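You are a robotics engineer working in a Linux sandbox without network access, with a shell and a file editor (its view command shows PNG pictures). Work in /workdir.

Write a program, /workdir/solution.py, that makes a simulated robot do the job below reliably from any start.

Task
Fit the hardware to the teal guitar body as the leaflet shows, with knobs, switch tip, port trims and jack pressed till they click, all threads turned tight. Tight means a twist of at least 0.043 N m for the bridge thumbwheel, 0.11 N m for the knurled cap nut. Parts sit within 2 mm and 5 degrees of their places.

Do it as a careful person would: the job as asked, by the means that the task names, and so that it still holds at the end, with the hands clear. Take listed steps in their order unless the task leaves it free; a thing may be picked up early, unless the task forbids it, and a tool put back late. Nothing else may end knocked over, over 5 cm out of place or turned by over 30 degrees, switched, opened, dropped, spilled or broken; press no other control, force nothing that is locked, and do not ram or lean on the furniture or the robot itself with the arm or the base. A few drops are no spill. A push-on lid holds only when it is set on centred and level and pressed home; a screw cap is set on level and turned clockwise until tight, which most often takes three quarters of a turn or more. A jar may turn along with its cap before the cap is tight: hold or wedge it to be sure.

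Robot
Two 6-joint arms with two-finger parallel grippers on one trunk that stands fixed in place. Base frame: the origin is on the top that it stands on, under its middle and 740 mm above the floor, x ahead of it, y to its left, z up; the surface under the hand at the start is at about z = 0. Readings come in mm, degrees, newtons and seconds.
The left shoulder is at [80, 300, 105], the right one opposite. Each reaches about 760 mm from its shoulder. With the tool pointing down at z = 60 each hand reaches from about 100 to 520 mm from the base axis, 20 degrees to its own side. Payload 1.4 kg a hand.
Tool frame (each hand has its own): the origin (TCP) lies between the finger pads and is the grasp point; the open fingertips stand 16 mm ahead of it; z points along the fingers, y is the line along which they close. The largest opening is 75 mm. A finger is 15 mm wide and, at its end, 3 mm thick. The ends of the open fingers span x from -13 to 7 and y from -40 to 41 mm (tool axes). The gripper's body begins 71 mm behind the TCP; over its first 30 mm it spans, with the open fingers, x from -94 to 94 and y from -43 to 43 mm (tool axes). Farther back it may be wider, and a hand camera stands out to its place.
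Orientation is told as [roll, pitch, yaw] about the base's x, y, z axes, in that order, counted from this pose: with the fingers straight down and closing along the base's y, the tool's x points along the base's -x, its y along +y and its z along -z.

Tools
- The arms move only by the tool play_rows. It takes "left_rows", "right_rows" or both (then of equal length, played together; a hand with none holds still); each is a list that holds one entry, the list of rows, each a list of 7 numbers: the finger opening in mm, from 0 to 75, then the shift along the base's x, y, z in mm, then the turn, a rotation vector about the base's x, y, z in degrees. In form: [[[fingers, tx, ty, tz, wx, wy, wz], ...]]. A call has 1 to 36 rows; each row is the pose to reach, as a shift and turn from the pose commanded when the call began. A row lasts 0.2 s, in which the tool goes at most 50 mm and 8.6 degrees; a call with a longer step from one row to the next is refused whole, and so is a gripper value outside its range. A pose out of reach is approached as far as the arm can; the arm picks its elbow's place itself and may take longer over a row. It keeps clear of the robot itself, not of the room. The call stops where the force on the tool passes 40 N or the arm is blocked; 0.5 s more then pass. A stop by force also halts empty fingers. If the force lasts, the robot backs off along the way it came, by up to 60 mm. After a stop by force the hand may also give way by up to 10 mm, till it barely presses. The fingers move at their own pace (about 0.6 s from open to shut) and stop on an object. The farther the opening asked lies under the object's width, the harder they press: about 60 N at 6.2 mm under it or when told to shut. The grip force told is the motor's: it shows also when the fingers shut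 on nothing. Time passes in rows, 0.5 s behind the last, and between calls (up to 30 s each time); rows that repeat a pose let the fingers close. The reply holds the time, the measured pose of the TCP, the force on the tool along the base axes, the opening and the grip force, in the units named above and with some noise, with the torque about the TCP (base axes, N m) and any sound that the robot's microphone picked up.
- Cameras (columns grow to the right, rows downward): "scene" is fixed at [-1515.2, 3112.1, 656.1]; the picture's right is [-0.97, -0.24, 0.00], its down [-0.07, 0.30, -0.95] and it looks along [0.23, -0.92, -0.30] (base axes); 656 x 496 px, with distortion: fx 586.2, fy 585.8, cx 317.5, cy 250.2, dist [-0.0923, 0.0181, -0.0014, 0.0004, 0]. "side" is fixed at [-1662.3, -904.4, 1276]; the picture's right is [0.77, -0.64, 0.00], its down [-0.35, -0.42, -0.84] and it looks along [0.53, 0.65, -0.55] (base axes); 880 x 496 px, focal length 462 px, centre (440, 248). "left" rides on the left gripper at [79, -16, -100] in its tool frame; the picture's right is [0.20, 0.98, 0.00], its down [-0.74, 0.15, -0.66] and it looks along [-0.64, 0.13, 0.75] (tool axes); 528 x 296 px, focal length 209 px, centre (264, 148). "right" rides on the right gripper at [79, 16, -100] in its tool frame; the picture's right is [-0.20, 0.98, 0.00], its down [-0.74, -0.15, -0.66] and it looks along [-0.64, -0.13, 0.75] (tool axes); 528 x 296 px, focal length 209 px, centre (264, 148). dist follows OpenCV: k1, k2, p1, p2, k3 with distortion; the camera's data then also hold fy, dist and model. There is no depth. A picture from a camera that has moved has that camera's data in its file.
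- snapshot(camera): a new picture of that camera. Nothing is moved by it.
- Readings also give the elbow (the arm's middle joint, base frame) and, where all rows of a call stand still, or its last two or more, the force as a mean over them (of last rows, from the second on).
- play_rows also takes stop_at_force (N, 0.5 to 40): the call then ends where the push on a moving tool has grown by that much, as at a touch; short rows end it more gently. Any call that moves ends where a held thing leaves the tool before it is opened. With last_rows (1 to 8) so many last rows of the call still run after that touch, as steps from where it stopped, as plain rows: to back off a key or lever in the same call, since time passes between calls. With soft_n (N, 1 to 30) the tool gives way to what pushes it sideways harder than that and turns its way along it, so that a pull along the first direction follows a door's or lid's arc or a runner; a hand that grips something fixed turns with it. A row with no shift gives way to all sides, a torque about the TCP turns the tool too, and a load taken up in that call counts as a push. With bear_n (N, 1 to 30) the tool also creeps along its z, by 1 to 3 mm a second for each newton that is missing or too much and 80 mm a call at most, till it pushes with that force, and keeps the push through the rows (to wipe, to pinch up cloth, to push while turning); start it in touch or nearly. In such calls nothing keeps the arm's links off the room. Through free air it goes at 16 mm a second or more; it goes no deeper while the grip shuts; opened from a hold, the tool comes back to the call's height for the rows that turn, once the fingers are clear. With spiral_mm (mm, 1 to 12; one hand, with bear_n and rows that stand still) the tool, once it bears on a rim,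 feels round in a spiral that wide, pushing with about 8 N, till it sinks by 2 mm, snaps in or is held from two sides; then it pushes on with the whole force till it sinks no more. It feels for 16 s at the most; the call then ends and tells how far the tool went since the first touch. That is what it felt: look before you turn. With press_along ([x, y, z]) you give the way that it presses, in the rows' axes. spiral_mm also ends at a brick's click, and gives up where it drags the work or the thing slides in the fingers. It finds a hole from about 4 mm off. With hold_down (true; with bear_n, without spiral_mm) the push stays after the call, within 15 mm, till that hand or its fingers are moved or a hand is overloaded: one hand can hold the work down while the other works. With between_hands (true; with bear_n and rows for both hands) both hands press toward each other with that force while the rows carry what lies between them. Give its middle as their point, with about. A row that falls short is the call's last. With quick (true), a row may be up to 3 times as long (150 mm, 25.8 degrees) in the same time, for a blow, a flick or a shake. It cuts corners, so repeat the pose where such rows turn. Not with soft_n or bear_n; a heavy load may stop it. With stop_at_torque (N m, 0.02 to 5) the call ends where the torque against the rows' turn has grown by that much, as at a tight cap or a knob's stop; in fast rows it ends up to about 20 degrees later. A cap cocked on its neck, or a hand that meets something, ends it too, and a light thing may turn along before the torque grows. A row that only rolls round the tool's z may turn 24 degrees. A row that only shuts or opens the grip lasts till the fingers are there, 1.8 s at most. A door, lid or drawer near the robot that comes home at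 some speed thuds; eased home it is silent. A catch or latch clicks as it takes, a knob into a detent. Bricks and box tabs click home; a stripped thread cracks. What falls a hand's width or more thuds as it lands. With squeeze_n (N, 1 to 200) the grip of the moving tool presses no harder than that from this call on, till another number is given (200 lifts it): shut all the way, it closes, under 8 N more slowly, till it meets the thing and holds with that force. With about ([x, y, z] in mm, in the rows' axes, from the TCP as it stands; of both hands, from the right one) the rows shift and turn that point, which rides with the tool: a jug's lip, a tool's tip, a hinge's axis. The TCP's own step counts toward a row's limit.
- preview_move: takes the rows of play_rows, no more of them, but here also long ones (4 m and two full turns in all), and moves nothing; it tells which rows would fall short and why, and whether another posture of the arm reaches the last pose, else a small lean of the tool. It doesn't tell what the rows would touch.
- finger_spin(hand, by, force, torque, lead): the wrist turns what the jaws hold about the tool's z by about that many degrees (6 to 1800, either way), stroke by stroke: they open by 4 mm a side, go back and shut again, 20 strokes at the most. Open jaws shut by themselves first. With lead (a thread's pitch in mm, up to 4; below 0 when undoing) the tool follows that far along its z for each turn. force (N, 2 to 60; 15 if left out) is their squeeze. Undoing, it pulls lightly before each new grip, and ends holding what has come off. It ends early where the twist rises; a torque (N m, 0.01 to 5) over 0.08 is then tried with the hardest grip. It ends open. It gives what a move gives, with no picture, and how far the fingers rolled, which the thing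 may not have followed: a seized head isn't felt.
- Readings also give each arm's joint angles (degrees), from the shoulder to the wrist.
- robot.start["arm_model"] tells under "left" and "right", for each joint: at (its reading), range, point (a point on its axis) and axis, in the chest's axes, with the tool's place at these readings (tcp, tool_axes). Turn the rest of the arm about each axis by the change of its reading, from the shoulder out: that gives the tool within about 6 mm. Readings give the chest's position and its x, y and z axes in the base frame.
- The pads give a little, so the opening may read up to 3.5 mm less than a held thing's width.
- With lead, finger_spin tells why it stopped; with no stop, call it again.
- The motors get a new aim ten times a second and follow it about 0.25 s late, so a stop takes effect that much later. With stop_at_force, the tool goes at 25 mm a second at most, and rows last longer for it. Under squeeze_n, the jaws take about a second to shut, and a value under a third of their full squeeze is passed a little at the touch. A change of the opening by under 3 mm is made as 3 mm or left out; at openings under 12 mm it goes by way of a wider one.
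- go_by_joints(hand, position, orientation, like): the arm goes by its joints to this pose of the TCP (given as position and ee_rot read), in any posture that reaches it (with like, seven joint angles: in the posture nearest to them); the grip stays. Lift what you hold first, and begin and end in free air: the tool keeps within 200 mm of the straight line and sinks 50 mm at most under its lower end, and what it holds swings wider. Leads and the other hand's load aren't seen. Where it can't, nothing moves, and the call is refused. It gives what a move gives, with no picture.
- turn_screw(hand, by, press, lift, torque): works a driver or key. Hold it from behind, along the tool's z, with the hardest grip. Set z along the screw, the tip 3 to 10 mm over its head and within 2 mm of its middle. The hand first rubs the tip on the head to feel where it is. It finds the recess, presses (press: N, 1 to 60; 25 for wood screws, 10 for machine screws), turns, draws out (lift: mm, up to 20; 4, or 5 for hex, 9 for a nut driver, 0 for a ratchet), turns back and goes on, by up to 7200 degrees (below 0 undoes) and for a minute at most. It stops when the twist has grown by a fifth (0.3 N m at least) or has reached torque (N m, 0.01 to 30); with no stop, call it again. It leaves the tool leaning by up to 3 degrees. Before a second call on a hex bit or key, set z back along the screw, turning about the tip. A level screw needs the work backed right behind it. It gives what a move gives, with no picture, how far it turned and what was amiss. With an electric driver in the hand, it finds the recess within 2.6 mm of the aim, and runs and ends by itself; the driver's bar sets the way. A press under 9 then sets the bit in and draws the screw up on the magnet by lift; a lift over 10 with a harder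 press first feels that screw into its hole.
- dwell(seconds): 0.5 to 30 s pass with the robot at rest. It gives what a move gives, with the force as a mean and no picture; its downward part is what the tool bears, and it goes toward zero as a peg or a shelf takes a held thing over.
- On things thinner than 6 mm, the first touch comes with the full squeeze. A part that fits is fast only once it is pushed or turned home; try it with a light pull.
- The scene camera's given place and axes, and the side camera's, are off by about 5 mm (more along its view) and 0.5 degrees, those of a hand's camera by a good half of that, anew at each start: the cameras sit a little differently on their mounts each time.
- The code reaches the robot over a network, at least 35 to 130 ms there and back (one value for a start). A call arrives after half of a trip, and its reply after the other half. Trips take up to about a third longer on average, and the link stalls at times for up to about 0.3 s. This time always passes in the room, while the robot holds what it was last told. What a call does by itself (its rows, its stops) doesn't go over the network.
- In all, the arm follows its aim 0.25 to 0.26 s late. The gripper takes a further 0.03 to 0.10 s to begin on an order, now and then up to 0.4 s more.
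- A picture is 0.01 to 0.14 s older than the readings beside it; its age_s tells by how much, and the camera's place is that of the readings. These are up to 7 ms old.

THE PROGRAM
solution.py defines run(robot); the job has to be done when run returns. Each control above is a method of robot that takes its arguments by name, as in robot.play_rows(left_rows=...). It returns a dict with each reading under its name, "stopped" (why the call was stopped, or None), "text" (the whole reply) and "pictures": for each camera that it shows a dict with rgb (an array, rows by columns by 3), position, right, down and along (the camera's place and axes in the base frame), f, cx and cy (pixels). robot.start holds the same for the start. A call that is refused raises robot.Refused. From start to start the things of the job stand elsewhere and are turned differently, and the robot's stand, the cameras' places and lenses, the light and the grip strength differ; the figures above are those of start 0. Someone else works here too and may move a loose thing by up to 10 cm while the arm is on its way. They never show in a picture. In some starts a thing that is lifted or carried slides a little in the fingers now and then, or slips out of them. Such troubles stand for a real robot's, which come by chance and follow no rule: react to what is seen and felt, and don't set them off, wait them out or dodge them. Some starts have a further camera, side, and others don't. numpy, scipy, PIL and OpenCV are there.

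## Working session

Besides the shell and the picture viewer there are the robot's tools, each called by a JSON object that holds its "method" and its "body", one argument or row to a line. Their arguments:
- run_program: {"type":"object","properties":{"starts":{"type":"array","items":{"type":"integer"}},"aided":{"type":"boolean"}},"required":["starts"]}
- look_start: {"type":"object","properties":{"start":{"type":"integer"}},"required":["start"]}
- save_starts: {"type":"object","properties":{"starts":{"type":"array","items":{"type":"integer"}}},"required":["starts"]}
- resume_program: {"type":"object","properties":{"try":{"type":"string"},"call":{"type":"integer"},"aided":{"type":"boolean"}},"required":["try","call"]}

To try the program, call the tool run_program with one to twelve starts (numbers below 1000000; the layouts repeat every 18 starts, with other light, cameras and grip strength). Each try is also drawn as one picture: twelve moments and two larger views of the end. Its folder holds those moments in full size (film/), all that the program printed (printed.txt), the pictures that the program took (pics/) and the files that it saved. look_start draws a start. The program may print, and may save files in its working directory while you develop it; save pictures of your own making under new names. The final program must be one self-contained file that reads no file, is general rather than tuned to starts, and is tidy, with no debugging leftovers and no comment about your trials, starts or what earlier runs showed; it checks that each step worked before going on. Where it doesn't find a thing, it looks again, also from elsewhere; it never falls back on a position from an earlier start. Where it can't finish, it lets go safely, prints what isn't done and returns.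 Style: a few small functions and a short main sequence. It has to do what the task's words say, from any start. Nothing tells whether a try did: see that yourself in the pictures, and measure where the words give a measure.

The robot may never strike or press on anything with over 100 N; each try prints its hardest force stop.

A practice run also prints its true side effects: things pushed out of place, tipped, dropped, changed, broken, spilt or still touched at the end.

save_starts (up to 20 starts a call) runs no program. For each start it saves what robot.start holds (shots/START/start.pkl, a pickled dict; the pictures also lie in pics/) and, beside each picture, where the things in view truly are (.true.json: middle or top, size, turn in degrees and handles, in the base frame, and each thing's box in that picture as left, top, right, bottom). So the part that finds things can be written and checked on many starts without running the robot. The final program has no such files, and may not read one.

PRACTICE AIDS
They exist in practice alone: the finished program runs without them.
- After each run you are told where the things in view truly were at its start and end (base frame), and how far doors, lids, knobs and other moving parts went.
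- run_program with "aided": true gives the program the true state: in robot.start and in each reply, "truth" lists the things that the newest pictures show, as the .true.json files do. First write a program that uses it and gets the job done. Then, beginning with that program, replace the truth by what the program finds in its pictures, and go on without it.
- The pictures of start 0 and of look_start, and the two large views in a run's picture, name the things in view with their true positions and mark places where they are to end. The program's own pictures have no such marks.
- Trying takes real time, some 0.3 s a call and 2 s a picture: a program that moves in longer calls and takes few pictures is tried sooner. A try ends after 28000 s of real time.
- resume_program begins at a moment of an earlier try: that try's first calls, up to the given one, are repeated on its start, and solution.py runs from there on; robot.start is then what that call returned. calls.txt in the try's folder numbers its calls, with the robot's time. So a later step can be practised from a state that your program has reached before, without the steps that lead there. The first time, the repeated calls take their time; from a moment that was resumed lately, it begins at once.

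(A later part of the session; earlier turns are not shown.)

{"method": "run_program", "body": {
  "starts": [138,139,140,141,142,143,144,145,146,147,148,149],
  "aided": false
}}

```text
start 138: the program ran to its end; ended at 2138 s after 1388 calls; force stops 0; side effects: none; picture: runs/036_start138/film.png
truly, at the start (base frame, mm): open black pickup middle [58.0, -494.0, 12.0], turned -22.0 degrees; covered silver pickup middle [280.0, -833.0, 12.0], turned -5.0 degrees; pickup ring middle [290.0, -537.0, 4.0], turned -98.0 degrees; pickup ring middle [143.0, -698.0, 4.0], turned 5.0 degrees; silver tailpiece middle [120.0, 79.0, 6.0], turned -1.0 degrees; control panel middle [463.0, 233.0, 18.0], turned 171.0 degrees; black knob middle [380.0, 62.0, 9.0], turned 46.0 degrees; black knob middle [443.0, 89.0, 9.0], turned 116.0 degrees; amber switch tip middle [444.0, -700.0, 29.0], turned -88.0 degrees; jack socket middle [417.0, -517.0, 10.0], turned -5.0 degrees; large port trim middle [464.0, -30.0, 8.0], turned 118.0 degrees; small port trim middle [390.0, -81.0, 8.0], turned -14.0 degrees; teal guitar body middle [358.0, -299.0, 29.0], turned -90.0 degrees; hardware leaflet middle [637.0, -278.0, 133.0], turned -90.0 degrees; peg board middle [384.0, -702.0, 13.0], turned -88.0 degrees
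truly, at the end (base frame, mm): open black pickup middle [351.0, -287.0, 40.0], turned 90.0 degrees; covered silver pickup middle [352.0, -372.0, 40.0], turned 90.0 degrees; pickup ring middle [352.0, -372.0, 42.0], turned 90.0 degrees; silver tailpiece middle [351.0, -187.0, 47.0], turned -90.0 degrees; control panel middle [257.0, -240.0, 39.0], turned -90.0 degrees; peg board middle [384.0, -702.0, 13.0], turned -88.0 degrees
Mishap: the right arm was stopped: stopped in row 8 (right hand): the held thing left the tool; the commanded pose is now the measured one.
Not fitted: nothing. Fitted but not confirmed: nothing.

start 139: the program ran to its end; ended at 2151 s after 1416 calls; force stops 0; side effects: none; picture: runs/036_start139/film.png
truly, at the start (base frame, mm): open black pickup middle [475.0, -547.0, 12.0], turned 179.0 degrees; covered silver pickup middle [399.0, -631.0, 12.0], turned -110.0 degrees; pickup ring middle [61.0, -502.0, 4.0], turned -58.0 degrees; pickup ring middle [652.0, -567.0, 4.0], turned 62.0 degrees; silver tailpiece middle [352.0, 230.0, 6.0], turned -140.0 degrees; control panel middle [361.0, -46.0, 18.0], turned 2.0 degrees; black knob middle [494.0, -55.0, 9.0], turned 79.0 degrees; jack socket middle [381.0, -542.0, 10.0], turned -51.0 degrees; large port trim middle [539.0, 124.0, 8.0], turned 50.0 degrees; small port trim middle [442.0, 221.0, 8.0], turned 89.0 degrees; teal guitar body middle [358.0, -299.0, 29.0], turned -90.0 degrees; hardware leaflet middle [638.0, -264.0, 133.0], turned -90.0 degrees
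truly, at the end (base frame, mm): open black pickup middle [351.0, -287.0, 40.0], turned -90.0 degrees; covered silver pickup middle [352.0, -371.0, 40.0], turned -90.0 degrees; pickup ring middle [351.0, -286.0, 42.0], turned 90.0 degrees; gold bridge middle [351.0, -242.0, 52.0], turned -90.0 degrees; silver tailpiece middle [352.0, -187.0, 47.0], turned 90.0 degrees; control panel middle [256.0, -239.0, 39.0], turned -90.0 degrees; black knob middle [256.0, -207.0, 51.0], turned -66.0 degrees; black knob middle [256.0, -176.0, 51.0], turned -56.0 degrees; black knob middle [256.0, -238.0, 51.0], turned -73.0 degrees; bridge thumbwheel middle [388.0, -242.0, 43.0], turned -125.0 degrees; knurled cap nut middle [309.0, -187.0, 56.0], turned -135.0 degrees; bridge thumbwheel middle [314.0, -242.0, 43.0], turned -2.0 degrees; knurled cap nut middle [393.0, -187.0, 56.0], turned -149.0 degrees; jack socket middle [214.0, -224.0, 31.0], turned 87.0 degrees; small port trim middle [467.0, -222.0, 34.0], turned -40.0 degrees; large port trim middle [459.0, -261.0, 34.0], turned 70.0 degrees
Mishap: the right arm was stopped: stopped in row 5 (right hand): the held thing left the tool; the commanded pose is now the measured one.
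Mishap: the silver pickup is gone.
Mishap: the silver pickup lies the other way up.
Not fitted: nothing. Fitted but not confirmed: nothing.

start 140: the program ran to its end; ended at 2321 s after 1521 calls; force stops 0; side effects: none; picture: runs/036_start140/film.png
truly, at the start (base frame, mm): open black pickup middle [127.0, -154.0, 12.0], turned 39.0 degrees; covered silver pickup middle [392.0, -398.0, 12.0], turned -113.0 degrees; pickup ring middle [285.0, -183.0, 4.0], turned -165.0 degrees; pickup ring middle [407.0, -162.0, 4.0], turned -97.0 degrees; gold bridge middle [557.0, 416.0, 6.0], turned 135.0 degrees; silver tailpiece middle [346.0, 320.0, 6.0], turned 91.0 degrees; control panel middle [374.0, 405.0, 18.0], turned 4.0 degrees; black knob middle [464.0, 454.0, 9.0], turned 78.0 degrees; black knob middle [399.0, 547.0, 9.0], turned -157.0 degrees; black knob middle [526.0, 351.0, 9.0], turned -48.0 degrees; knurled cap nut middle [345.0, -305.0, 27.0], turned -90.0 degrees; knurled cap nut middle [385.0, -305.0, 27.0], turned -90.0 degrees; amber switch tip middle [425.0, -305.0, 29.0], turned -90.0 degrees; small port trim middle [383.0, 631.0, 8.0], turned 143.0 degrees; large port trim middle [293.0, 497.0, 8.0], turned -102.0 degrees; small port trim middle [394.0, 495.0, 8.0], turned -168.0 degrees
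truly, at the end (base frame, mm): open black pickup middle [351.0, 113.0, 40.0], turned 91.0 degrees; covered silver pickup middle [351.0, 28.0, 40.0], turned -90.0 degrees; pickup ring middle [352.0, 113.0, 42.0], turned -89.0 degrees; pickup ring middle [351.0, 27.0, 42.0], turned -90.0 degrees; gold bridge middle [351.0, 158.0, 52.0], turned 90.0 degrees; silver tailpiece middle [351.0, 213.0, 47.0], turned 90.0 degrees; control panel middle [256.0, 160.0, 39.0], turned -89.0 degrees; black knob middle [255.0, 223.0, 51.0], turned -37.0 degrees; black knob middle [255.0, 192.0, 51.0], turned 87.0 degrees; black knob middle [256.0, 130.0, 51.0], turned -61.0 degrees; black knob middle [256.0, 161.0, 51.0], turned -169.0 degrees; bridge thumbwheel middle [388.0, 158.0, 43.0], turned -164.0 degrees; bridge thumbwheel middle [314.0, 157.0, 43.0], turned -31.0 degrees; knurled cap nut middle [308.0, 212.0, 56.0], turned 150.0 degrees; amber switch tip middle [257.0, 96.0, 56.0], turned 122.0 degrees; jack socket middle [214.0, 175.0, 31.0], turned 161.0 degrees
Mishap: something is in the way of the silver pickup.
Mishap: the left arm was stopped: stopped in row 5 (left hand): the held thing left the tool; the commanded pose is now the measured one.
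Mishap: the left arm fell short.
Mishap: the left arm fell short.
Not fitted: nothing. Fitted but not confirmed: nothing.

start 141: the program ran to its end; ended at 2186 s after 1428 calls; force stops 0; side effects: none; picture: runs/036_start141/film.png
truly, at the start (base frame, mm): open black pickup middle [134.0, -23.0, 12.0], turned 101.0 degrees; covered silver pickup middle [289.0, -289.0, 12.0], turned -88.0 degrees; pickup ring middle [374.0, -68.0, 4.0], turned -13.0 degrees; pickup ring middle [471.0, -88.0, 4.0], turned -93.0 degrees; gold bridge middle [363.0, 547.0, 6.0], turned -37.0 degrees; silver tailpiece middle [449.0, 442.0, 6.0], turned 97.0 degrees; control panel middle [201.0, 616.0, 18.0], turned -109.0 degrees; black knob middle [282.0, 597.0, 9.0], turned 102.0 degrees; black knob middle [438.0, 675.0, 9.0], turned -132.0 degrees; black knob middle [652.0, 570.0, 9.0], turned -70.0 degrees; black knob middle [291.0, 503.0, 9.0], turned 167.0 degrees; knurled cap nut middle [359.0, -199.0, 27.0], turned -91.0 degrees; amber switch tip middle [399.0, -200.0, 29.0], turned -91.0 degrees; jack socket middle [399.0, -293.0, 10.0], turned -65.0 degrees; small port trim middle [445.0, 541.0, 8.0], turned -171.0 degrees; large port trim middle [491.0, 677.0, 8.0], turned -91.0 degrees
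truly, at the end (base frame, mm): open black pickup middle [352.0, 212.0, 40.0], turned -90.0 degrees; covered silver pickup middle [352.0, 128.0, 40.0], turned 90.0 degrees; pickup ring middle [353.0, 212.0, 42.0], turned 90.0 degrees; pickup ring middle [352.0, 128.0, 42.0], turned 90.0 degrees; gold bridge middle [352.0, 257.0, 52.0], turned -90.0 degrees; silver tailpiece middle [351.0, 312.0, 47.0], turned 90.0 degrees; control panel middle [257.0, 260.0, 39.0], turned -90.0 degrees; black knob middle [257.0, 261.0, 51.0], turned 165.0 degrees; black knob middle [257.0, 230.0, 51.0], turned -99.0 degrees; bridge thumbwheel middle [389.0, 257.0, 43.0], turned 104.0 degrees; bridge thumbwheel middle [315.0, 257.0, 43.0], turned -45.0 degrees; amber switch tip middle [257.0, 196.0, 56.0], turned -1.0 degrees; jack socket middle [215.0, 275.0, 31.0], turned 96.0 degrees; small port trim middle [445.0, 194.0, 34.0], turned -7.0 degrees; large port trim middle [460.0, 238.0, 34.0], turned 149.0 degrees
Not fitted: nothing. Fitted but not confirmed: nothing.

start 142: the program ran to its end; ended at 2097 s after 1403 calls; force stops 0; side effects: none; picture: runs/036_start142/film.png
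truly, at the start (base frame, mm): covered silver pickup middle [119.0, -522.0, 12.0], turned 1.0 degrees; pickup ring middle [399.0, -557.0, 4.0], turned -148.0 degrees; pickup ring middle [554.0, -614.0, 4.0], turned -73.0 degrees; silver tailpiece middle [513.0, 31.0, 6.0], turned 126.0 degrees; control panel middle [323.0, -14.0, 18.0], turned 3.0 degrees; large port trim middle [382.0, 87.0, 8.0], turned 175.0 degrees; teal guitar body middle [358.0, -299.0, 29.0], turned -90.0 degrees; hardware leaflet middle [642.0, -284.0, 133.0], turned -92.0 degrees; peg board middle [321.0, -704.0, 13.0], turned -89.0 degrees
truly, at the end (base frame, mm): gold bridge middle [351.0, -242.0, 52.0], turned -90.0 degrees; silver tailpiece middle [352.0, -188.0, 47.0], turned -90.0 degrees; control panel middle [256.0, -240.0, 39.0], turned -90.0 degrees; black knob middle [256.0, -269.0, 51.0], turned -48.0 degrees; black knob middle [256.0, -176.0, 51.0], turned -163.0 degrees; black knob middle [256.0, -207.0, 51.0], turned -96.0 degrees; bridge thumbwheel middle [389.0, -243.0, 43.0], turned 151.0 degrees; knurled cap nut middle [393.0, -187.0, 56.0], turned 120.0 degrees; knurled cap nut middle [309.0, -188.0, 56.0], turned 172.0 degrees; small port trim middle [445.0, -305.0, 34.0], turned 112.0 degrees; small port trim middle [467.0, -222.0, 34.0], turned 65.0 degrees; peg board middle [321.0, -704.0, 13.0], turned -89.0 degrees
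Not fitted: nothing. Fitted but not confirmed: nothing.

start 143: the program ran to its end; ended at 2290 s after 1469 calls; force stops 0; side effects: none; picture: runs/036_start143/film.png
truly, at the start (base frame, mm): open black pickup middle [330.0, -434.0, 12.0], turned -22.0 degrees; covered silver pickup middle [502.0, -148.0, 12.0], turned -175.0 degrees; pickup ring middle [207.0, -163.0, 4.0], turned 38.0 degrees; pickup ring middle [326.0, -164.0, 4.0], turned 129.0 degrees; gold bridge middle [287.0, 489.0, 6.0], turned 134.0 degrees; silver tailpiece middle [592.0, 571.0, 6.0], turned 101.0 degrees; control panel middle [385.0, 368.0, 18.0], turned -4.0 degrees; black knob middle [418.0, 309.0, 9.0], turned -175.0 degrees; black knob middle [515.0, 499.0, 9.0], turned 46.0 degrees; knurled cap nut middle [338.0, -301.0, 27.0], turned -93.0 degrees; knurled cap nut middle [378.0, -303.0, 27.0], turned -93.0 degrees; amber switch tip middle [418.0, -305.0, 29.0], turned -93.0 degrees; jack socket middle [478.0, -371.0, 10.0], turned 150.0 degrees; large port trim middle [268.0, 586.0, 8.0], turned -83.0 degrees; small port trim middle [429.0, 464.0, 8.0], turned 21.0 degrees; peg board middle [358.0, -302.0, 13.0], turned -93.0 degrees
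truly, at the end (base frame, mm): open black pickup middle [351.0, 112.0, 40.0], turned 90.0 degrees; covered silver pickup middle [353.0, 27.0, 40.0], turned 90.0 degrees; pickup ring middle [351.0, 112.0, 42.0], turned 90.0 degrees; pickup ring middle [352.0, 27.0, 42.0], turned 90.0 degrees; gold bridge middle [351.0, 157.0, 52.0], turned 90.0 degrees; silver tailpiece middle [351.0, 212.0, 47.0], turned -90.0 degrees; control panel middle [257.0, 159.0, 39.0], turned -89.0 degrees; black knob middle [257.0, 130.0, 51.0], turned 117.0 degrees; black knob middle [256.0, 223.0, 51.0], turned -171.0 degrees; black knob middle [256.0, 192.0, 51.0], turned -66.0 degrees; black knob middle [257.0, 161.0, 51.0], turned -166.0 degrees; bridge thumbwheel middle [389.0, 157.0, 43.0], turned 76.0 degrees; knurled cap nut middle [393.0, 212.0, 56.0], turned 76.0 degrees; bridge thumbwheel middle [315.0, 156.0, 43.0], turned 152.0 degrees; knurled cap nut middle [309.0, 211.0, 56.0], turned -15.0 degrees; amber switch tip middle [258.0, 96.0, 56.0], turned 150.0 degrees
Mishap: the pickup ring is not where it was.
Not fitted: nothing. Fitted but not confirmed: nothing.

start 144: the program ran to its end; ended at 2021 s after 1162 calls; force stops 0; side effects: none; picture: runs/036_start144/film.png
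truly, at the start (base frame, mm): open black pickup middle [153.0, -444.0, 12.0], turned 109.0 degrees; covered silver pickup middle [405.0, -410.0, 12.0], turned 73.0 degrees; pickup ring middle [280.0, -615.0, 4.0], turned 174.0 degrees; pickup ring middle [548.0, -402.0, 4.0], turned -38.0 degrees; silver tailpiece middle [409.0, 131.0, 6.0], turned -75.0 degrees; control panel middle [301.0, 213.0, 18.0], turned 19.0 degrees; black knob middle [402.0, 300.0, 9.0], turned -96.0 degrees; knurled cap nut middle [326.0, -493.0, 27.0], turned -88.0 degrees; knurled cap nut middle [366.0, -492.0, 27.0], turned -88.0 degrees; amber switch tip middle [406.0, -491.0, 29.0], turned -88.0 degrees; large port trim middle [432.0, 372.0, 8.0], turned 90.0 degrees; peg board middle [346.0, -493.0, 13.0], turned -88.0 degrees; teal guitar body middle [358.0, -99.0, 29.0], turned -90.0 degrees; hardware leaflet middle [644.0, -100.0, 133.0], turned -90.0 degrees; lid middle [615.0, -650.0, 88.0], turned -90.0 degrees; biscuit tin middle [615.0, -650.0, 43.0], turned -90.0 degrees
truly, at the end (base frame, mm): open black pickup middle [352.0, -87.0, 40.0], turned -90.0 degrees; covered silver pickup middle [352.0, -171.0, 40.0], turned 90.0 degrees; silver tailpiece middle [352.0, 13.0, 47.0], turned -91.0 degrees; control panel middle [258.0, -39.0, 39.0], turned -90.0 degrees; small port trim middle [296.0, 407.0, 8.0], turned -129.0 degrees; large port trim middle [432.0, 372.0, 8.0], turned 90.0 degrees; peg board middle [346.0, -493.0, 13.0], turned -88.0 degrees
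Mishap: a knob is out of reach.
Mishap: a knob is out of reach.
Mishap: a knob is out of reach.
Mishap: the pickup ring is not where it was.
Mishap: the knob is out of reach.
Mishap: the knob is out of reach.
Mishap: the knob is out of reach.
Mishap: the knob is out of reach.
Mishap: the knob is out of reach.
Mishap: the knob is out of reach.
Stopped: the knob could not be fitted.
Not fitted: knob, jack, large port trim, small port trim, small port trim. Fitted but not confirmed: nothing.

start 145: the program ran to its end; ended at 2184 s after 1429 calls; force stops 0; side effects: none; picture: runs/036_start145/film.png
truly, at the start (base frame, mm): open black pickup middle [245.0, -358.0, 12.0], turned 2.0 degrees; covered silver pickup middle [395.0, -387.0, 12.0], turned 159.0 degrees; pickup ring middle [96.0, -457.0, 4.0], turned 33.0 degrees; pickup ring middle [448.0, -609.0, 4.0], turned -15.0 degrees; silver tailpiece middle [427.0, 125.0, 6.0], turned -77.0 degrees; control panel middle [511.0, 212.0, 18.0], turned 9.0 degrees; black knob middle [439.0, 414.0, 9.0], turned -47.0 degrees; black knob middle [552.0, 320.0, 9.0], turned 91.0 degrees; bridge thumbwheel middle [265.0, -505.0, 23.0], turned -90.0 degrees; knurled cap nut middle [345.0, -505.0, 27.0], turned -90.0 degrees; bridge thumbwheel middle [305.0, -505.0, 23.0], turned -90.0 degrees; knurled cap nut middle [385.0, -505.0, 27.0], turned -90.0 degrees; amber switch tip middle [425.0, -505.0, 29.0], turned -90.0 degrees; small port trim middle [485.0, 300.0, 8.0], turned 49.0 degrees; peg board middle [365.0, -505.0, 13.0], turned -90.0 degrees; teal guitar body middle [358.0, -99.0, 29.0], turned -90.0 degrees
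truly, at the end (base frame, mm): open black pickup middle [351.0, -87.0, 40.0], turned -90.0 degrees; covered silver pickup middle [351.0, -171.0, 40.0], turned -90.0 degrees; pickup ring middle [351.0, -171.0, 42.0], turned -90.0 degrees; pickup ring middle [352.0, -87.0, 42.0], turned -90.0 degrees; gold bridge middle [352.0, -43.0, 52.0], turned -90.0 degrees; silver tailpiece middle [352.0, 13.0, 47.0], turned -90.0 degrees; control panel middle [257.0, -39.0, 39.0], turned -90.0 degrees; black knob middle [257.0, -7.0, 51.0], turned 141.0 degrees; black knob middle [257.0, -69.0, 51.0], turned 9.0 degrees; black knob middle [257.0, 24.0, 51.0], turned -170.0 degrees; black knob middle [257.0, -38.0, 51.0], turned -25.0 degrees; bridge thumbwheel middle [389.0, -42.0, 43.0], turned 105.0 degrees; knurled cap nut middle [394.0, 13.0, 56.0], turned 71.0 degrees; bridge thumbwheel middle [315.0, -42.0, 43.0], turned -60.0 degrees; knurled cap nut middle [310.0, 13.0, 56.0], turned 71.0 degrees; jack socket middle [215.0, -24.0, 31.0], turned 149.0 degrees
Mishap: the left arm was stopped: stopped in row 5 (left hand): the held thing left the tool; the commanded pose is now the measured one.
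Not fitted: nothing. Fitted but not confirmed: nothing.

start 146: the program ran to its end; ended at 2438 s after 1527 calls; force stops 0; side effects: none; picture: runs/036_start146/film.png
truly, at the start (base frame, mm): open black pickup middle [283.0, -317.0, 12.0], turned 170.0 degrees; covered silver pickup middle [503.0, -266.0, 12.0], turned 168.0 degrees; pickup ring middle [152.0, -230.0, 4.0], turned 96.0 degrees; pickup ring middle [330.0, -474.0, 4.0], turned -129.0 degrees; gold bridge middle [124.0, 168.0, 6.0], turned -122.0 degrees; silver tailpiece middle [383.0, 272.0, 6.0], turned 90.0 degrees; control panel middle [565.0, 328.0, 18.0], turned -21.0 degrees; black knob middle [445.0, 533.0, 9.0], turned 73.0 degrees; black knob middle [459.0, 231.0, 9.0], turned -156.0 degrees; black knob middle [387.0, 498.0, 9.0], turned 96.0 degrees; bridge thumbwheel middle [359.0, -374.0, 23.0], turned -86.0 degrees; knurled cap nut middle [439.0, -368.0, 27.0], turned -86.0 degrees; bridge thumbwheel middle [399.0, -371.0, 23.0], turned -86.0 degrees; knurled cap nut middle [479.0, -365.0, 27.0], turned -86.0 degrees; amber switch tip middle [519.0, -362.0, 29.0], turned -86.0 degrees; jack socket middle [246.0, -416.0, 10.0], turned 71.0 degrees
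truly, at the end (base frame, mm): open black pickup middle [351.0, 12.0, 40.0], turned 90.0 degrees; covered silver pickup middle [351.0, -72.0, 40.0], turned 90.0 degrees; pickup ring middle [351.0, -72.0, 42.0], turned -90.0 degrees; pickup ring middle [350.0, 12.0, 42.0], turned -90.0 degrees; gold bridge middle [351.0, 57.0, 52.0], turned -90.0 degrees; silver tailpiece middle [351.0, 113.0, 47.0], turned 90.0 degrees; control panel middle [256.0, 60.0, 39.0], turned -90.0 degrees; black knob middle [255.0, 92.0, 51.0], turned 143.0 degrees; black knob middle [256.0, 61.0, 51.0], turned 41.0 degrees; black knob middle [255.0, 123.0, 51.0], turned 114.0 degrees; black knob middle [256.0, 30.0, 51.0], turned -58.0 degrees; bridge thumbwheel middle [388.0, 57.0, 43.0], turned -15.0 degrees; knurled cap nut middle [393.0, 112.0, 56.0], turned 30.0 degrees; bridge thumbwheel middle [314.0, 57.0, 43.0], turned 33.0 degrees; knurled cap nut middle [309.0, 112.0, 56.0], turned 32.0 degrees; amber switch tip middle [256.0, -4.0, 57.0], turned -164.0 degrees
Mishap: the jack is gone.
Not fitted: nothing. Fitted but not confirmed: nothing.

start 147: the program ran to its end; ended at 2125 s after 1387 calls; force stops 0; side effects: none; picture: runs/036_start147/film.png
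truly, at the start (base frame, mm): open black pickup middle [160.0, -724.0, 12.0], turned 75.0 degrees; covered silver pickup middle [392.0, -541.0, 12.0], turned -177.0 degrees; pickup ring middle [196.0, -561.0, 4.0], turned -118.0 degrees; pickup ring middle [559.0, -597.0, 4.0], turned -76.0 degrees; gold bridge middle [291.0, -92.0, 6.0], turned 90.0 degrees; silver tailpiece middle [133.0, 73.0, 6.0], turned 129.0 degrees; control panel middle [363.0, -23.0, 18.0], turned 5.0 degrees; black knob middle [285.0, 168.0, 9.0], turned 126.0 degrees; black knob middle [415.0, 193.0, 9.0], turned 16.0 degrees; black knob middle [112.0, -19.0, 9.0], turned -145.0 degrees; black knob middle [483.0, 6.0, 9.0], turned 170.0 degrees; bridge thumbwheel middle [265.0, -705.0, 23.0], turned -90.0 degrees; knurled cap nut middle [345.0, -705.0, 27.0], turned -90.0 degrees; bridge thumbwheel middle [305.0, -705.0, 23.0], turned -90.0 degrees; knurled cap nut middle [385.0, -705.0, 27.0], turned -90.0 degrees; jack socket middle [222.0, -655.0, 10.0], turned -70.0 degrees
truly, at the end (base frame, mm): open black pickup middle [351.0, -287.0, 40.0], turned -90.0 degrees; covered silver pickup middle [351.0, -372.0, 40.0], turned -90.0 degrees; pickup ring middle [351.0, -287.0, 42.0], turned -90.0 degrees; pickup ring middle [351.0, -372.0, 42.0], turned -90.0 degrees; gold bridge middle [351.0, -242.0, 52.0], turned 90.0 degrees; silver tailpiece middle [351.0, -188.0, 47.0], turned 90.0 degrees; control panel middle [256.0, -240.0, 39.0], turned -90.0 degrees; black knob middle [256.0, -207.0, 51.0], turned -146.0 degrees; black knob middle [256.0, -269.0, 51.0], turned -108.0 degrees; black knob middle [256.0, -176.0, 51.0], turned 141.0 degrees; black knob middle [256.0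, -238.0, 51.0], turned -75.0 degrees; knurled cap nut middle [393.0, -188.0, 56.0], turned 108.0 degrees; knurled cap nut middle [309.0, -188.0, 56.0], turned -166.0 degrees; amber switch tip middle [256.0, -303.0, 57.0], turned -45.0 degrees; jack socket middle [214.0, -225.0, 31.0], turned 143.0 degrees; small port trim middle [444.0, -305.0, 34.0], turned 15.0 degrees
Mishap: the black pickup is gone.
Not fitted: nothing. Fitted but not confirmed: nothing.

start 148: the program ran to its end; ended at 2245 s after 1431 calls; force stops 0; side effects: none; picture: runs/036_start148/film.png
truly, at the start (base frame, mm): open black pickup middle [126.0, 13.0, 12.0], turned 39.0 degrees; covered silver pickup middle [419.0, -82.0, 12.0], turned -20.0 degrees; pickup ring middle [334.0, -302.0, 4.0], turned 64.0 degrees; pickup ring middle [564.0, -87.0, 4.0], turned -49.0 degrees; gold bridge middle [291.0, 486.0, 6.0], turned -60.0 degrees; silver tailpiece middle [322.0, 593.0, 6.0], turned -85.0 degrees; control panel middle [383.0, 758.0, 18.0], turned 28.0 degrees; black knob middle [463.0, 601.0, 9.0], turned -67.0 degrees; black knob middle [123.0, 553.0, 9.0], turned 37.0 degrees; black knob middle [427.0, 497.0, 9.0], turned 108.0 degrees; black knob middle [508.0, 450.0, 9.0], turned -48.0 degrees; knurled cap nut middle [362.0, -181.0, 27.0], turned -84.0 degrees; amber switch tip middle [401.0, -177.0, 29.0], turned -84.0 degrees; jack socket middle [423.0, -269.0, 10.0], turned -16.0 degrees; small port trim middle [182.0, 461.0, 8.0], turned -27.0 degrees; large port trim middle [555.0, 616.0, 8.0], turned -101.0 degrees
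truly, at the end (base frame, mm): open black pickup middle [351.0, 213.0, 40.0], turned 90.0 degrees; covered silver pickup middle [351.0, 129.0, 40.0], turned -90.0 degrees; pickup ring middle [351.0, 213.0, 42.0], turned -90.0 degrees; pickup ring middle [352.0, 129.0, 42.0], turned -90.0 degrees; gold bridge middle [351.0, 258.0, 52.0], turned -90.0 degrees; silver tailpiece middle [352.0, 313.0, 47.0], turned -90.0 degrees; control panel middle [256.0, 261.0, 39.0], turned -90.0 degrees; black knob middle [256.0, 262.0, 51.0], turned -108.0 degrees; black knob middle [256.0, 293.0, 51.0], turned 33.0 degrees; black knob middle [256.0, 324.0, 51.0], turned 8.0 degrees; black knob middle [256.0, 231.0, 51.0], turned 150.0 degrees; bridge thumbwheel middle [389.0, 258.0, 43.0], turned -164.0 degrees; bridge thumbwheel middle [315.0, 258.0, 43.0], turned -46.0 degrees; knurled cap nut middle [310.0, 313.0, 56.0], turned -13.0 degrees; amber switch tip middle [256.0, 197.0, 56.0], turned -120.0 degrees; jack socket middle [215.0, 276.0, 31.0], turned 97.0 degrees
Not fitted: nothing. Fitted but not confirmed: nothing.

start 149: the program ran to its end; ended at 2323 s after 1524 calls; force stops 0; side effects: none; picture: runs/036_start149/film.png
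truly, at the start (base frame, mm): open black pickup middle [646.0, -126.0, 12.0], turned 42.0 degrees; covered silver pickup middle [129.0, -44.0, 12.0], turned 44.0 degrees; pickup ring middle [435.0, -126.0, 4.0], turned -126.0 degrees; gold bridge middle [553.0, 472.0, 6.0], turned -92.0 degrees; silver tailpiece middle [547.0, 641.0, 6.0], turned 76.0 degrees; control panel middle [405.0, 458.0, 18.0], turned -5.0 degrees; black knob middle [482.0, 528.0, 9.0], turned -166.0 degrees; amber switch tip middle [367.0, -236.0, 29.0], turned -91.0 degrees; jack socket middle [448.0, -316.0, 10.0], turned -32.0 degrees; large port trim middle [161.0, 551.0, 8.0], turned 29.0 degrees; teal guitar body middle [358.0, 201.0, 29.0], turned -90.0 degrees; peg board middle [307.0, -234.0, 13.0], turned -91.0 degrees; lid middle [615.0, -350.0, 88.0], turned -90.0 degrees; biscuit tin middle [615.0, -350.0, 43.0], turned -90.0 degrees; hardware leaflet middle [639.0, 200.0, 133.0], turned -91.0 degrees
truly, at the end (base frame, mm): open black pickup middle [351.0, 213.0, 40.0], turned -90.0 degrees; covered silver pickup middle [352.0, 129.0, 40.0], turned -90.0 degrees; pickup ring middle [352.0, 213.0, 42.0], turned 90.0 degrees; pickup ring middle [353.0, 129.0, 42.0], turned -90.0 degrees; gold bridge middle [352.0, 257.0, 52.0], turned -90.0 degrees; silver tailpiece middle [352.0, 313.0, 47.0], turned 90.0 degrees; control panel middle [256.0, 261.0, 39.0], turned -90.0 degrees; black knob middle [256.0, 231.0, 51.0], turned -94.0 degrees; bridge thumbwheel middle [389.0, 258.0, 43.0], turned -48.0 degrees; bridge thumbwheel middle [315.0, 258.0, 43.0], turned -14.0 degrees; amber switch tip middle [256.0, 197.0, 56.0], turned -106.0 degrees; large port trim middle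 [460.0, 239.0, 34.0], turned 118.0 degrees; small port trim middle [445.0, 195.0, 34.0], turned 44.0 degrees
Not fitted: nothing. Fitted but not confirmed: nothing.
```

```bash
cd /workdir && ls runs/036_start144 && ls runs/036_start144/pics | wc -l && for s in 138 139 140 141 142 143 144 145 146 147 148 149; do echo $s snaps $(grep -c -i "snap\b" runs/036_start$s/calls.txt) thud $(grep -c -i thud runs/036_start$s/calls.txt); done; head -c 1500 runs/036_start144/calls.txt; cat runs/036_start144/printed.txt
```

```text
calls.txt
film
film.png
pics
printed.txt
solution.py
528
138 snaps 0 thud 0
139 snaps 0 thud 0
140 snaps 0 thud 0
141 snaps 0 thud 0
142 snaps 0 thud 0
143 snaps 0 thud 0
144 snaps 0 thud 0
145 snaps 0 thud 0
146 snaps 0 thud 0
147 snaps 0 thud 0
148 snaps 0 thud 0
149 snaps 0 thud 0
1 6.5 s play_rows
2 8.6 s play_rows
3 8.7 s snapshot
4 12.3 s play_rows
5 12.4 s snapshot
6 15.5 s play_rows
7 15.6 s snapshot
8 19.7 s play_rows
9 19.8 s snapshot
10 23.6 s play_rows
11 27.2 s play_rows
12 27.3 s snapshot
13 30.4 s play_rows
14 30.5 s snapshot
15 34.2 s play_rows
16 34.3 s snapshot
17 36.9 s play_rows
18 37.0 s snapshot
19 40.5 s play_rows
20 40.6 s snapshot
21 44.0 s play_rows
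22 44.1 s snapshot
23 47.1 s play_rows
24 47.2 s snapshot
25 50.6 s play_rows
26 50.6 s snapshot
27 56.2 s play_rows
28 56.2 s snapshot
29 59.5 s play_rows
30 59.6 s snapshot
31 64.5 s play_rows
32 64.6 s snapshot
33 68.1 s play_rows
34 68.2 s snapshot
35 71.4 s play_rows
36 71.5 s snapshot
37 74.8 s play_rows
38 74.9 s snapshot
39 80.7 s play_rows
40 80.7 s snapshot
41 84.1 s play_rows
42 84.2 s snapshot
43 89.6 s play_rows
44 94.2 s play_rows
45 98.3 s play_rows
46 102.2 s play_rows
47 102.2 s snapshot
48 105.5 s play_rows
49 105.5 s snapshot
50 110.6 s play_rows
51 110.7 s snapshot
52 113.6 s play_rows
53 113.7 s snapshot
54 116.2 s play_rows
55 116.3 s snapshot
56 120.4 s play_rows
57 124.0 s play_rows
58 124.1 s snapshot
59 127.9 s play_rows
60 128.0 s snapshot
61 131.0 s play_rows
62 131.1 s snapshot
63 134.7 s play_rows
64 134.8 s snapshot
65 139.1 s play_rows
66 139.2 s snapshot
67 142.4 s play_rows
68 142.5 s snapshot
69 147.2 s play_rows
70 147.3 s snapshot
71 150.8 s play_rows
72 150.8 s snapshot
73 154.6 s play_rows
74 154.6 s snapshot
75 157.4 s play_rows
76 157.5 s snapsMishap: a knob is out of reach.
Mishap: a knob is out of reach.
Mishap: a knob is out of reach.
Mishap: the pickup ring is not where it was.
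Mishap: the knob is out of reach.
Mishap: the knob is out of reach.
Mishap: the knob is out of reach.
Mishap: the knob is out of reach.
Mishap: the knob is out of reach.
Mishap: the knob is out of reach.
Stopped: the knob could not be fitted.
Not fitted: knob, jack, large port trim, small port trim, small port trim. Fitted but not confirmed: nothing.
```

View /workdir/runs/036_start144/film.png

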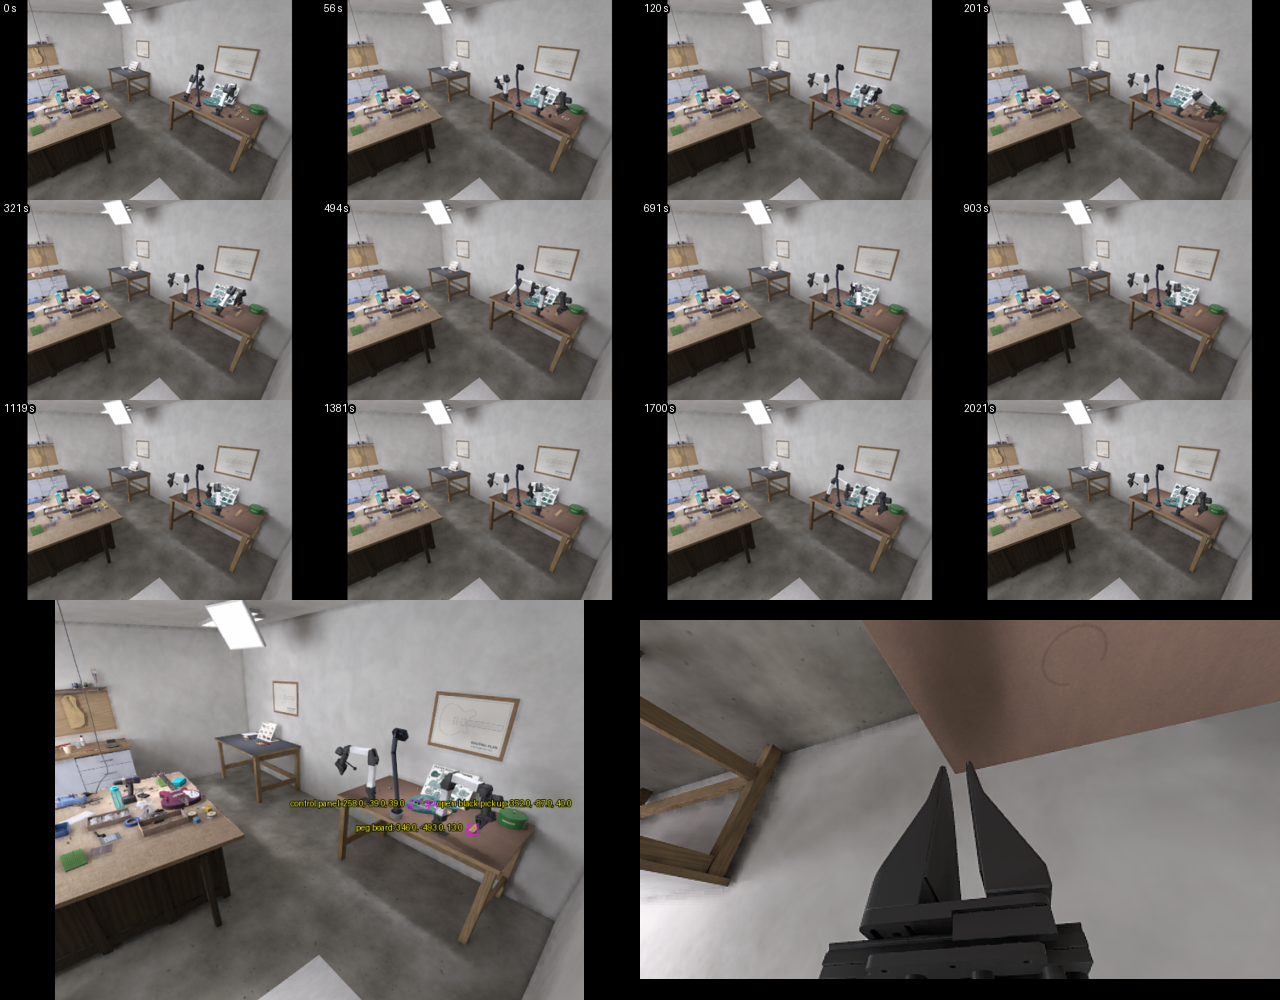

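```bash
cd /workdir && cat src/p8a_plan.py src/p9_main.py
```

```text
# ------------------------------------------------------------------------------------ planning

TILTS = (0, 7, 14, 21, 28, 34, 39, 43, 47, 50, 54, -10, -20, -28, -35, -41)
SKEWS = (15, -15, 28, -28, 38, -38, 50, -50, 62, -62)   # closing fingers turn a flat-sided part by this much
NO_WAY = 1e6


def turned(T, turns):
    return np.array([T @ flat(yaw=yaw) for yaw in np.arange(turns) * 360 / turns])


def opened(width, by):
    return np.minimum(width + by, 75)


def holds_of(grips, lying=np.eye(4), skew=0):
    """The ways to hold a resting part: its poses in the tool's frame, its widths there, and their costs."""
    rows = [(inv(aimed(grip.point, grip.heading + skew, tilt) @ flat(-np.clip(tilt / 4, -4, 4.5), 0, -FINGERTIP)) @ lying,
             grip.width, grip.cost) for grip in grips for tilt in TILTS]
    return [np.array(column) for column in zip(*rows)]


def costs_at(arm, terrain, tools, gaps, headroom):
    """How hard it is for an arm to be at each of these poses, and above them, with the fingers at these openings."""
    joints, higher = (arm.gauge.joints_for(flat(z=z) @ tools) for z in (0, headroom))
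    room, lean = np.minimum(arm.gauge.room(joints), arm.gauge.room(higher)), 180 - tilt_of(tools)
    fingers, palm, aloof = arm.clearances(terrain, joints, gaps, loaded=False)
    snug = terrain.clearance(carry(tools, finger_points(gaps[-1] + 6)[::2]), Terrain.NARROW) < -1.5
    return (0.3 * lean + 0.02 * lean ** 2 + 70 * ramp(room, 18, 0) ** 2 + 30 * snug + 40 * ramp(palm, 25, 0)
            + 150 * ramp(aloof, 28, -2) ** 2 + sum(80 * np.exp(-(norm(joints - goal) / 20) ** 2) for goal in arm.shunned)
            + NO_WAY * ((room < 1.5) | (fingers < -1.5) | (palm < 3) | (aloof < -2)))


def costs_of(arm, terrain, parts, holds, widths, opens, headroom=12):
    """The costs of having a part at each of these poses in each of these holds, with the fingers opened by so much."""
    tools = parts[:, None] @ inv(holds)
    costs = np.full(tools.shape[:2], NO_WAY)
    likely = (tilt_of(tools) > 118) & (room_in(solve_joints(inv(arm.gauge.base) @ tools)) > 1)
    for width in set(widths):
        if (index := likely & (widths == width)).any():
            costs[index] = costs_at(arm, terrain, tools[index], opened(width, np.array(opens)), headroom)
    return costs


def slant_of(arm, parts, holds):
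    """How flatly the hand's camera looks at a held part: run over drop."""
    rays = (parts[:, None] @ inv(holds) @ arm.gauge.mount - parts[:, None])[..., :3, 3]
    return norm(rays[..., :2]) / np.maximum(rays[..., 2], 20)


def free_spots(cell, terrain, radius):
    """Spots around the body where the bench was seen and nothing stands within a radius, in no order."""
    spots = raised_to(grid(np.arange(60, 500, 36), np.arange(-720, 721, 36)), 0)
    around = raised_to(grid(*[np.linspace(-1, 1, 7)] * 2), 0)
    around = spots[:, None] + around[norm(around) < 1.1] * radius
    seen = cell.scene.bare[tuple(np.int32((around[..., :2] - CORNER) // 10).T)].mean(0) > 0.8
    spots = spots[seen & (terrain.clearance(around, Terrain.WIDE) > -0.5) & (abs(spots[:, 1] - cell.body.pose[1, 3]) + radius < 660)]
    return spots[np.random.default_rng(0).permutation(len(spots))]


def free_stops(cell, terrain, rest):
    """Poses in which a part could rest on the bench with room for the fingers, in all turns at each spot."""
    spots = free_spots(cell, terrain, rest.kind.radius + 14)[:110]
    return np.reshape([turned(flat(*spot), ROUND) @ rest.pose for spot in spots], (-1, 4, 4))


@dataclass
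class Plan:
    """A move of a thing by an arm: the open tool's pose in the thing's frame, the load, and where that goes."""
    cost: float
    arm: Arm
    thing: Thing
    stance: np.ndarray
    gap: float
    load: Load
    target: np.ndarray = None
    direct: bool = False

    def to(self, targets, costs, direct):
        return replace(self, cost=self.cost + costs.min(), target=targets[costs.argmin()], direct=direct)


def plans_to_take(arm, terrain, thing, skews=()):
    """For each hold the easiest way to take a thing in it, as yet with nowhere to go."""
    rest, doubt, options = thing.rest, 200 * ramp(thing.place.merit, 0.3, 0.1), []
    sources = turned(thing.pose @ inv(rest.pose), rest.turns) @ rest.pose
    holds, widths, extras = holds_of(rest.grips, rest.pose)
    for skew in (0, *skews):
        loose, by = holds_of(rest.grips, rest.pose, skew)[0], 75 if skew else 13
        slewing = 80 + 2 * abs(skew) + 2 * widths * abs(np.tan(np.radians(skew))) if skew else 0
        costs, gaps = costs_of(arm, terrain, sources, loose, widths, [by]) + extras + slewing + doubt, opened(widths, by)
        stances = inv(thing.pose) @ sources[costs.argmin(0)] @ inv(loose)
        options.append([Plan(cost, arm, thing, stance, gap, Load(rest, hold, width))
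                        for cost, stance, gap, hold, width in zip(costs.min(0), stances, gaps, holds, widths)])
    return [min(plans, key=lambda plan: plan.cost) for plans in zip(*options)]


def plans_by_stops(cell, terrains, things, puts):
    """Moves to spots from where a part is brought on more easily; puts holds each arm's costs of that for each hold."""
    rest = things[0].rest
    stops, (holds, widths, extras) = free_stops(cell, terrains[cell.arms[0]], rest), holds_of(rest.grips, rest.pose)
    if not len(stops):
        return

    @cache
    def at_stops(arm, index):
        return costs_of(arm, terrains[arm], stops, holds[[index]], widths[[index]], [13])[:, 0]

    onward = np.min([at_stops(arm, index) + extras[index] + costs[index]
                     for arm, costs in puts.items() for index in np.argsort(costs)[:12]], 0)
    onward = np.tile(onward.reshape(-1, rest.turns, ROUND // rest.turns).min(1), rest.turns).ravel()
    onward += 60 + 25 * ramp(stops[:, 0, 3], 150, 60)
    for arm, terrain in terrains.items():
        for thing in things:
            takes = plans_to_take(arm, terrain, thing, SKEWS * (rest.turns == 2))
            yield from (takes[index].to(stops, at_stops(arm, index) + onward, False)
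                        for index in np.argsort([plan.cost for plan in takes])[:16] if takes[index].cost < NO_WAY)


def plan_move(cell, things, goals, headroom, any_grip=False):
    """The easiest move that takes one of these parts, which rest alike, to one of the goals or else on the way there."""
    holds, widths, extras = holds_of(things[0].rest.grips, things[0].rest.pose)
    terrains = {arm: cell.terrain(arm) for arm in cell.arms}
    barred = NO_WAY * (extras >= OFF_CENTRE) * (not any_grip)
    puts = {arm: 1.5 * costs_of(arm, terrains[arm], goals, holds, widths, (4, 9), headroom) + barred
            + 35 * np.maximum(slant_of(arm, goals, holds) - 0.84, 0) for arm in cell.arms}
    plans = [plan.to(goals, costs, True) for arm in cell.arms for thing in things
             for plan, costs in zip(plans_to_take(arm, terrains[arm], thing), puts[arm].T)]
    if min(plan.cost for plan in plans) > 110:
        plans += plans_by_stops(cell, terrains, things, {arm: costs.min(0) for arm, costs in puts.items()})
    return min(plans, key=lambda plan: plan.cost)


def plan_righting(cell, thing):
    """The move that takes an upset part to just above a free spot, turned as near upright as the hand can."""
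    angles = grid(range(0, 360, 30), (-61, -50, -35, -20, 0, 20, 35, 45, 55, 61), (-55, -42, 0, 42, 55))
    turns, heights, plans = np.array([aimed((0, 0, 0), *three) for three in angles]), np.array([17, 23, 29, 36, 44, 54]), []
    for arm in cell.arms:
        terrain = cell.terrain(arm, thing)
        takes, spots = plans_to_take(arm, terrain, thing), free_spots(cell, terrain, thing.kind.radius + 20)
        spots = spots[np.argsort(abs(norm(spots - arm.gauge.shoulder[:3, 3]) - 370) + 0.5 * abs(spots[:, 0] - 300))[:24:3]]
        tools = np.array([[flat(*spot[:2], z) @ turns for z in heights] for spot in spots]).reshape(-1, 4, 4)
        for width in {plan.load.width for plan in takes if len(spots)}:
            costs = costs_of(arm, terrain, tools, np.eye(4)[None], np.array([width]), [13]).reshape(len(spots), len(heights), -1)
            for plan in [plan for plan in takes if plan.load.width == width]:
                parts = turns @ plan.load.hold
                drops = heights[:, None] + carry(parts, thing.kind.points)[..., 2].min(1)
                total = costs + 8 * tilt_of(parts) + 3 * abs(angles[:, 2]) + 10 * abs(drops) + NO_WAY * (drops < -1)
                plans.append(plan.to(tools[[total.argmin()]] @ plan.load.hold, total.min(keepdims=True), False))
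    if not plans:
        raise Trouble('there is no room on the bench')
    return min(plans, key=lambda plan: plan.cost)


def cost_to_take(cell, thing):
    return min(plan.cost for arm in cell.arms for plan in plans_to_take(arm, cell.terrain(arm, thing), thing))


SWEEP, RUN_UP = 80, 22   # how far a held ring sweeps sideways, and how far it first slides in lengthwise


def plan_sweep(cell, thing):
    """The move of a pickup ring to beside a small part, from where its long side can sweep that within reach."""
    terrain, radius, goals = cell.scene.terrain(), thing.kind.radius, []
    for side in (1, -1):
        lane = grid(np.arange(-50 - radius, SWEEP + radius, 5), side * np.arange(12, -80 - RUN_UP, -5), [0])
        goals += [turned(way @ flat(-27 - radius, (-33 - RUN_UP) * side, 3), 2) for way in turned(thing.pose, ROUND)
                  if carry(way, (SWEEP, 0, 0))[0] > 60
                  and terrain.clearance(carry(way, lane[norm(lane) > radius + 6]), Terrain.NARROW) > -1
                  and cost_to_take(cell, *things_at(thing.rest, way @ flat(SWEEP - 4))) < 150]
    plan = goals and plan_move(cell, cell.scene.loose(RING), np.concatenate(goals), 25, any_grip=True)
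    if not plan or plan.cost >= NO_WAY:
        raise Trouble(f'a {thing.kind.name} is out of reach')
    return plan


def plan_shove(cell, thing):
    """The arm, the pose of its shut fingers and the shift that best push a hemmed-in part into the open."""
    holds, widths, _ = holds_of([Grip((0, 0, 2), heading, 0) for heading in range(0, 360, 30)])
    before, level, options = {arm: cell.terrain(arm) for arm in cell.arms}, thing.place.pose, [(NO_WAY,)]
    cell.scene.remove([thing])
    after = {arm: cell.terrain(arm) for arm in cell.arms}
    for way in turned(level, ROUND):
        outline = raised_to(carry(inv(way) @ thing.pose, thing.kind.points)[:, :2], 1)
        back = outline[outline[:, 0] < outline[:, 0].min() + 1.5].mean(0)
        for length in (30, 55, 80):
            lane = 0.85 * outline[::3] + grid(np.arange(10, length + 1, 5), [0], [0])[:, None]
            if after[cell.arms[0]].clearance(carry(way, lane), Terrain.NARROW).min() < 0:
                break
            tips = np.array([way @ flat(back[0] - 10 + along, back[1]) for along in np.linspace(0, length + 6, 5)])
            onward = min(cost_to_take(cell, *things_at(thing.rest, pose(length * way[:3, 0]) @ level)), 400) + length
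            for arm in cell.arms:
                costs = np.maximum(costs_of(arm, before[arm], tips[:1], holds, widths, [0]),
                                   costs_of(arm, after[arm], tips, holds, widths, [0])).max(0)
                options.append((costs.min() + onward, arm, tips[0] @ inv(holds[costs.argmin()]), (length + 6) * way[:3, 0]))
    cost, *shove = min(options, key=lambda option: option[0])
    cell.scene.things += [thing] * (cost < NO_WAY or not thing.upset)   # else it may have been mistaken
    note('SHOVE', thing.kind.name, cost, shove[2:])  # dev
    if cost >= NO_WAY:
        raise Trouble(f'the {thing.kind.name} is out of reach')
    return shove


def plan_aside(cell, arm):
    """A near pose on the bench in which the held part can be put down."""
    terrain = cell.terrain(arm)
    stops = free_stops(cell, terrain, arm.load.rest)
    if not len(stops):
        raise Trouble('there is no room on the bench')
    costs = costs_of(arm, terrain, stops, arm.load.hold[None], np.array([arm.load.width]), [13])[:, 0]
    return stops[np.argmin(costs + 0.1 * norm(stops[:, :3, 3] - arm.part[:3, 3]) + 60 * ramp(stops[:, 0, 3], 220, 120))]


STRIDE = 4   # degrees between neighbouring stances


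def stances(cell, T, grip, by):
    """For each arm and tilt: the tool's poses for a grip, clockwise round the upright axis of T, and their costs."""
    holds, widths, _ = holds_of([grip])
    parts = turned(T, 360 // STRIDE)[::-1]
    for arm in cell.arms:
        costs = costs_of(arm, cell.terrain(arm), parts, holds, widths, [by])
        yield from ((arm, parts @ inv(hold), column) for hold, column in zip(holds, costs.T))


def plan_tap(cell, top):
    """The arm and the tool's pose with which the shut fingers best press on a point."""
    arm, tools, costs = min(stances(cell, top, Grip((0, 0, 1), 0, 0), 0), key=lambda stance: stance[2].min())
    if costs.min() >= NO_WAY:
        raise Trouble('there is no room to press')
    return arm, tools[costs.argmin()]


def plan_stroke(cell, thing):
    """The arm and the row of tool poses that make the longest easy stroke on a nut."""
    runs = []
    for arm, tools, costs in stances(cell, thing.pose, thing.kind.grips[0], 9):
        for first in range(len(costs)):
            index = np.arange(first, first + 200 // STRIDE) % len(costs)
            index = index[:np.argmax(np.r_[costs[index], NO_WAY] > 150)]
            runs.append((np.sum(1 / (1 + costs[index] / 60)), arm, tools[index]))
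    _, arm, tools = max(runs, key=lambda run: run[0])
    if len(tools) < 5:
        raise Trouble(f'there is no room to turn the {thing.kind.name}')
    return arm, tools


# ------------------------------------------------------------------------------------ the job

PICKUP_SEATS = [Seat(kind, None, flat(*at, -10, 90), 10, 2.5, Fitting) for kind, at in zip((BLACK, SILVER), CAVITIES)]
PANEL_SEAT = Seat(PANEL, None, flat(*SLOT, -18), 18, 2.5, Fitting)
SEATS = [
    *PICKUP_SEATS,
    *[Seat(RING, seat, flat(z=10), seat.kind.height - 10, 2.5, Fitting) for seat in PICKUP_SEATS],
    Seat(TAILPIECE, None, flat(0, STUDS[0][1], 3.3, 90), 16.7, 2.5, Fitting),
    *[Seat(NUT, None, flat(*at, 11.2), 8.8, 7.4, Thread) for at in STUDS],
    *[Seat(WHEEL, None, flat(*at, 2.2), 17.8, 5.5, Thread) for at in POSTS],
    Seat(BRIDGE, None, flat(0, POSTS[0][1], 7.8, 90), 12.2, 2.5, Fitting),
    PANEL_SEAT,
    Seat(TIP, PANEL_SEAT, flat(*LEVER, 28), 9, 6.3, PushFit),
    *[Seat(KNOB, PANEL_SEAT, flat(*at, 22.3), 12.4, 9.4, PushFit) for at in SHAFTS],
    Seat(JACK, None, flat(*JACK_HOLE, -21), 21, 14, PushFit, 6),
    Seat(LARGE_TRIM, None, flat(*LARGE_PORT, -12), 12, 9, PushFit, 5),
    *[Seat(SMALL_TRIM, None, flat(*at, -12), 12, 9, PushFit, 5) for at in SMALL_PORTS]]


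def run(robot):
    cell, unsure = Cell(robot), []
    try:
        cell.survey()
        gather(cell)
        for seat in SEATS:
            if not fit_part(cell, seat):
                unsure.append(seat.kind.name)
    except Trouble as trouble:
        print(f'Stopped: {trouble}.')
    for arm in cell.arms:
        free_hand(cell, arm)
        with suppress(Trouble):
            cell.park(arm)
    undone = [seat.kind.name for seat in SEATS if seat not in cell.fitted]
    print(f"Not fitted: {', '.join(undone) or 'nothing'}. Fitted but not confirmed: {', '.join(unsure) or 'nothing'}.")
```

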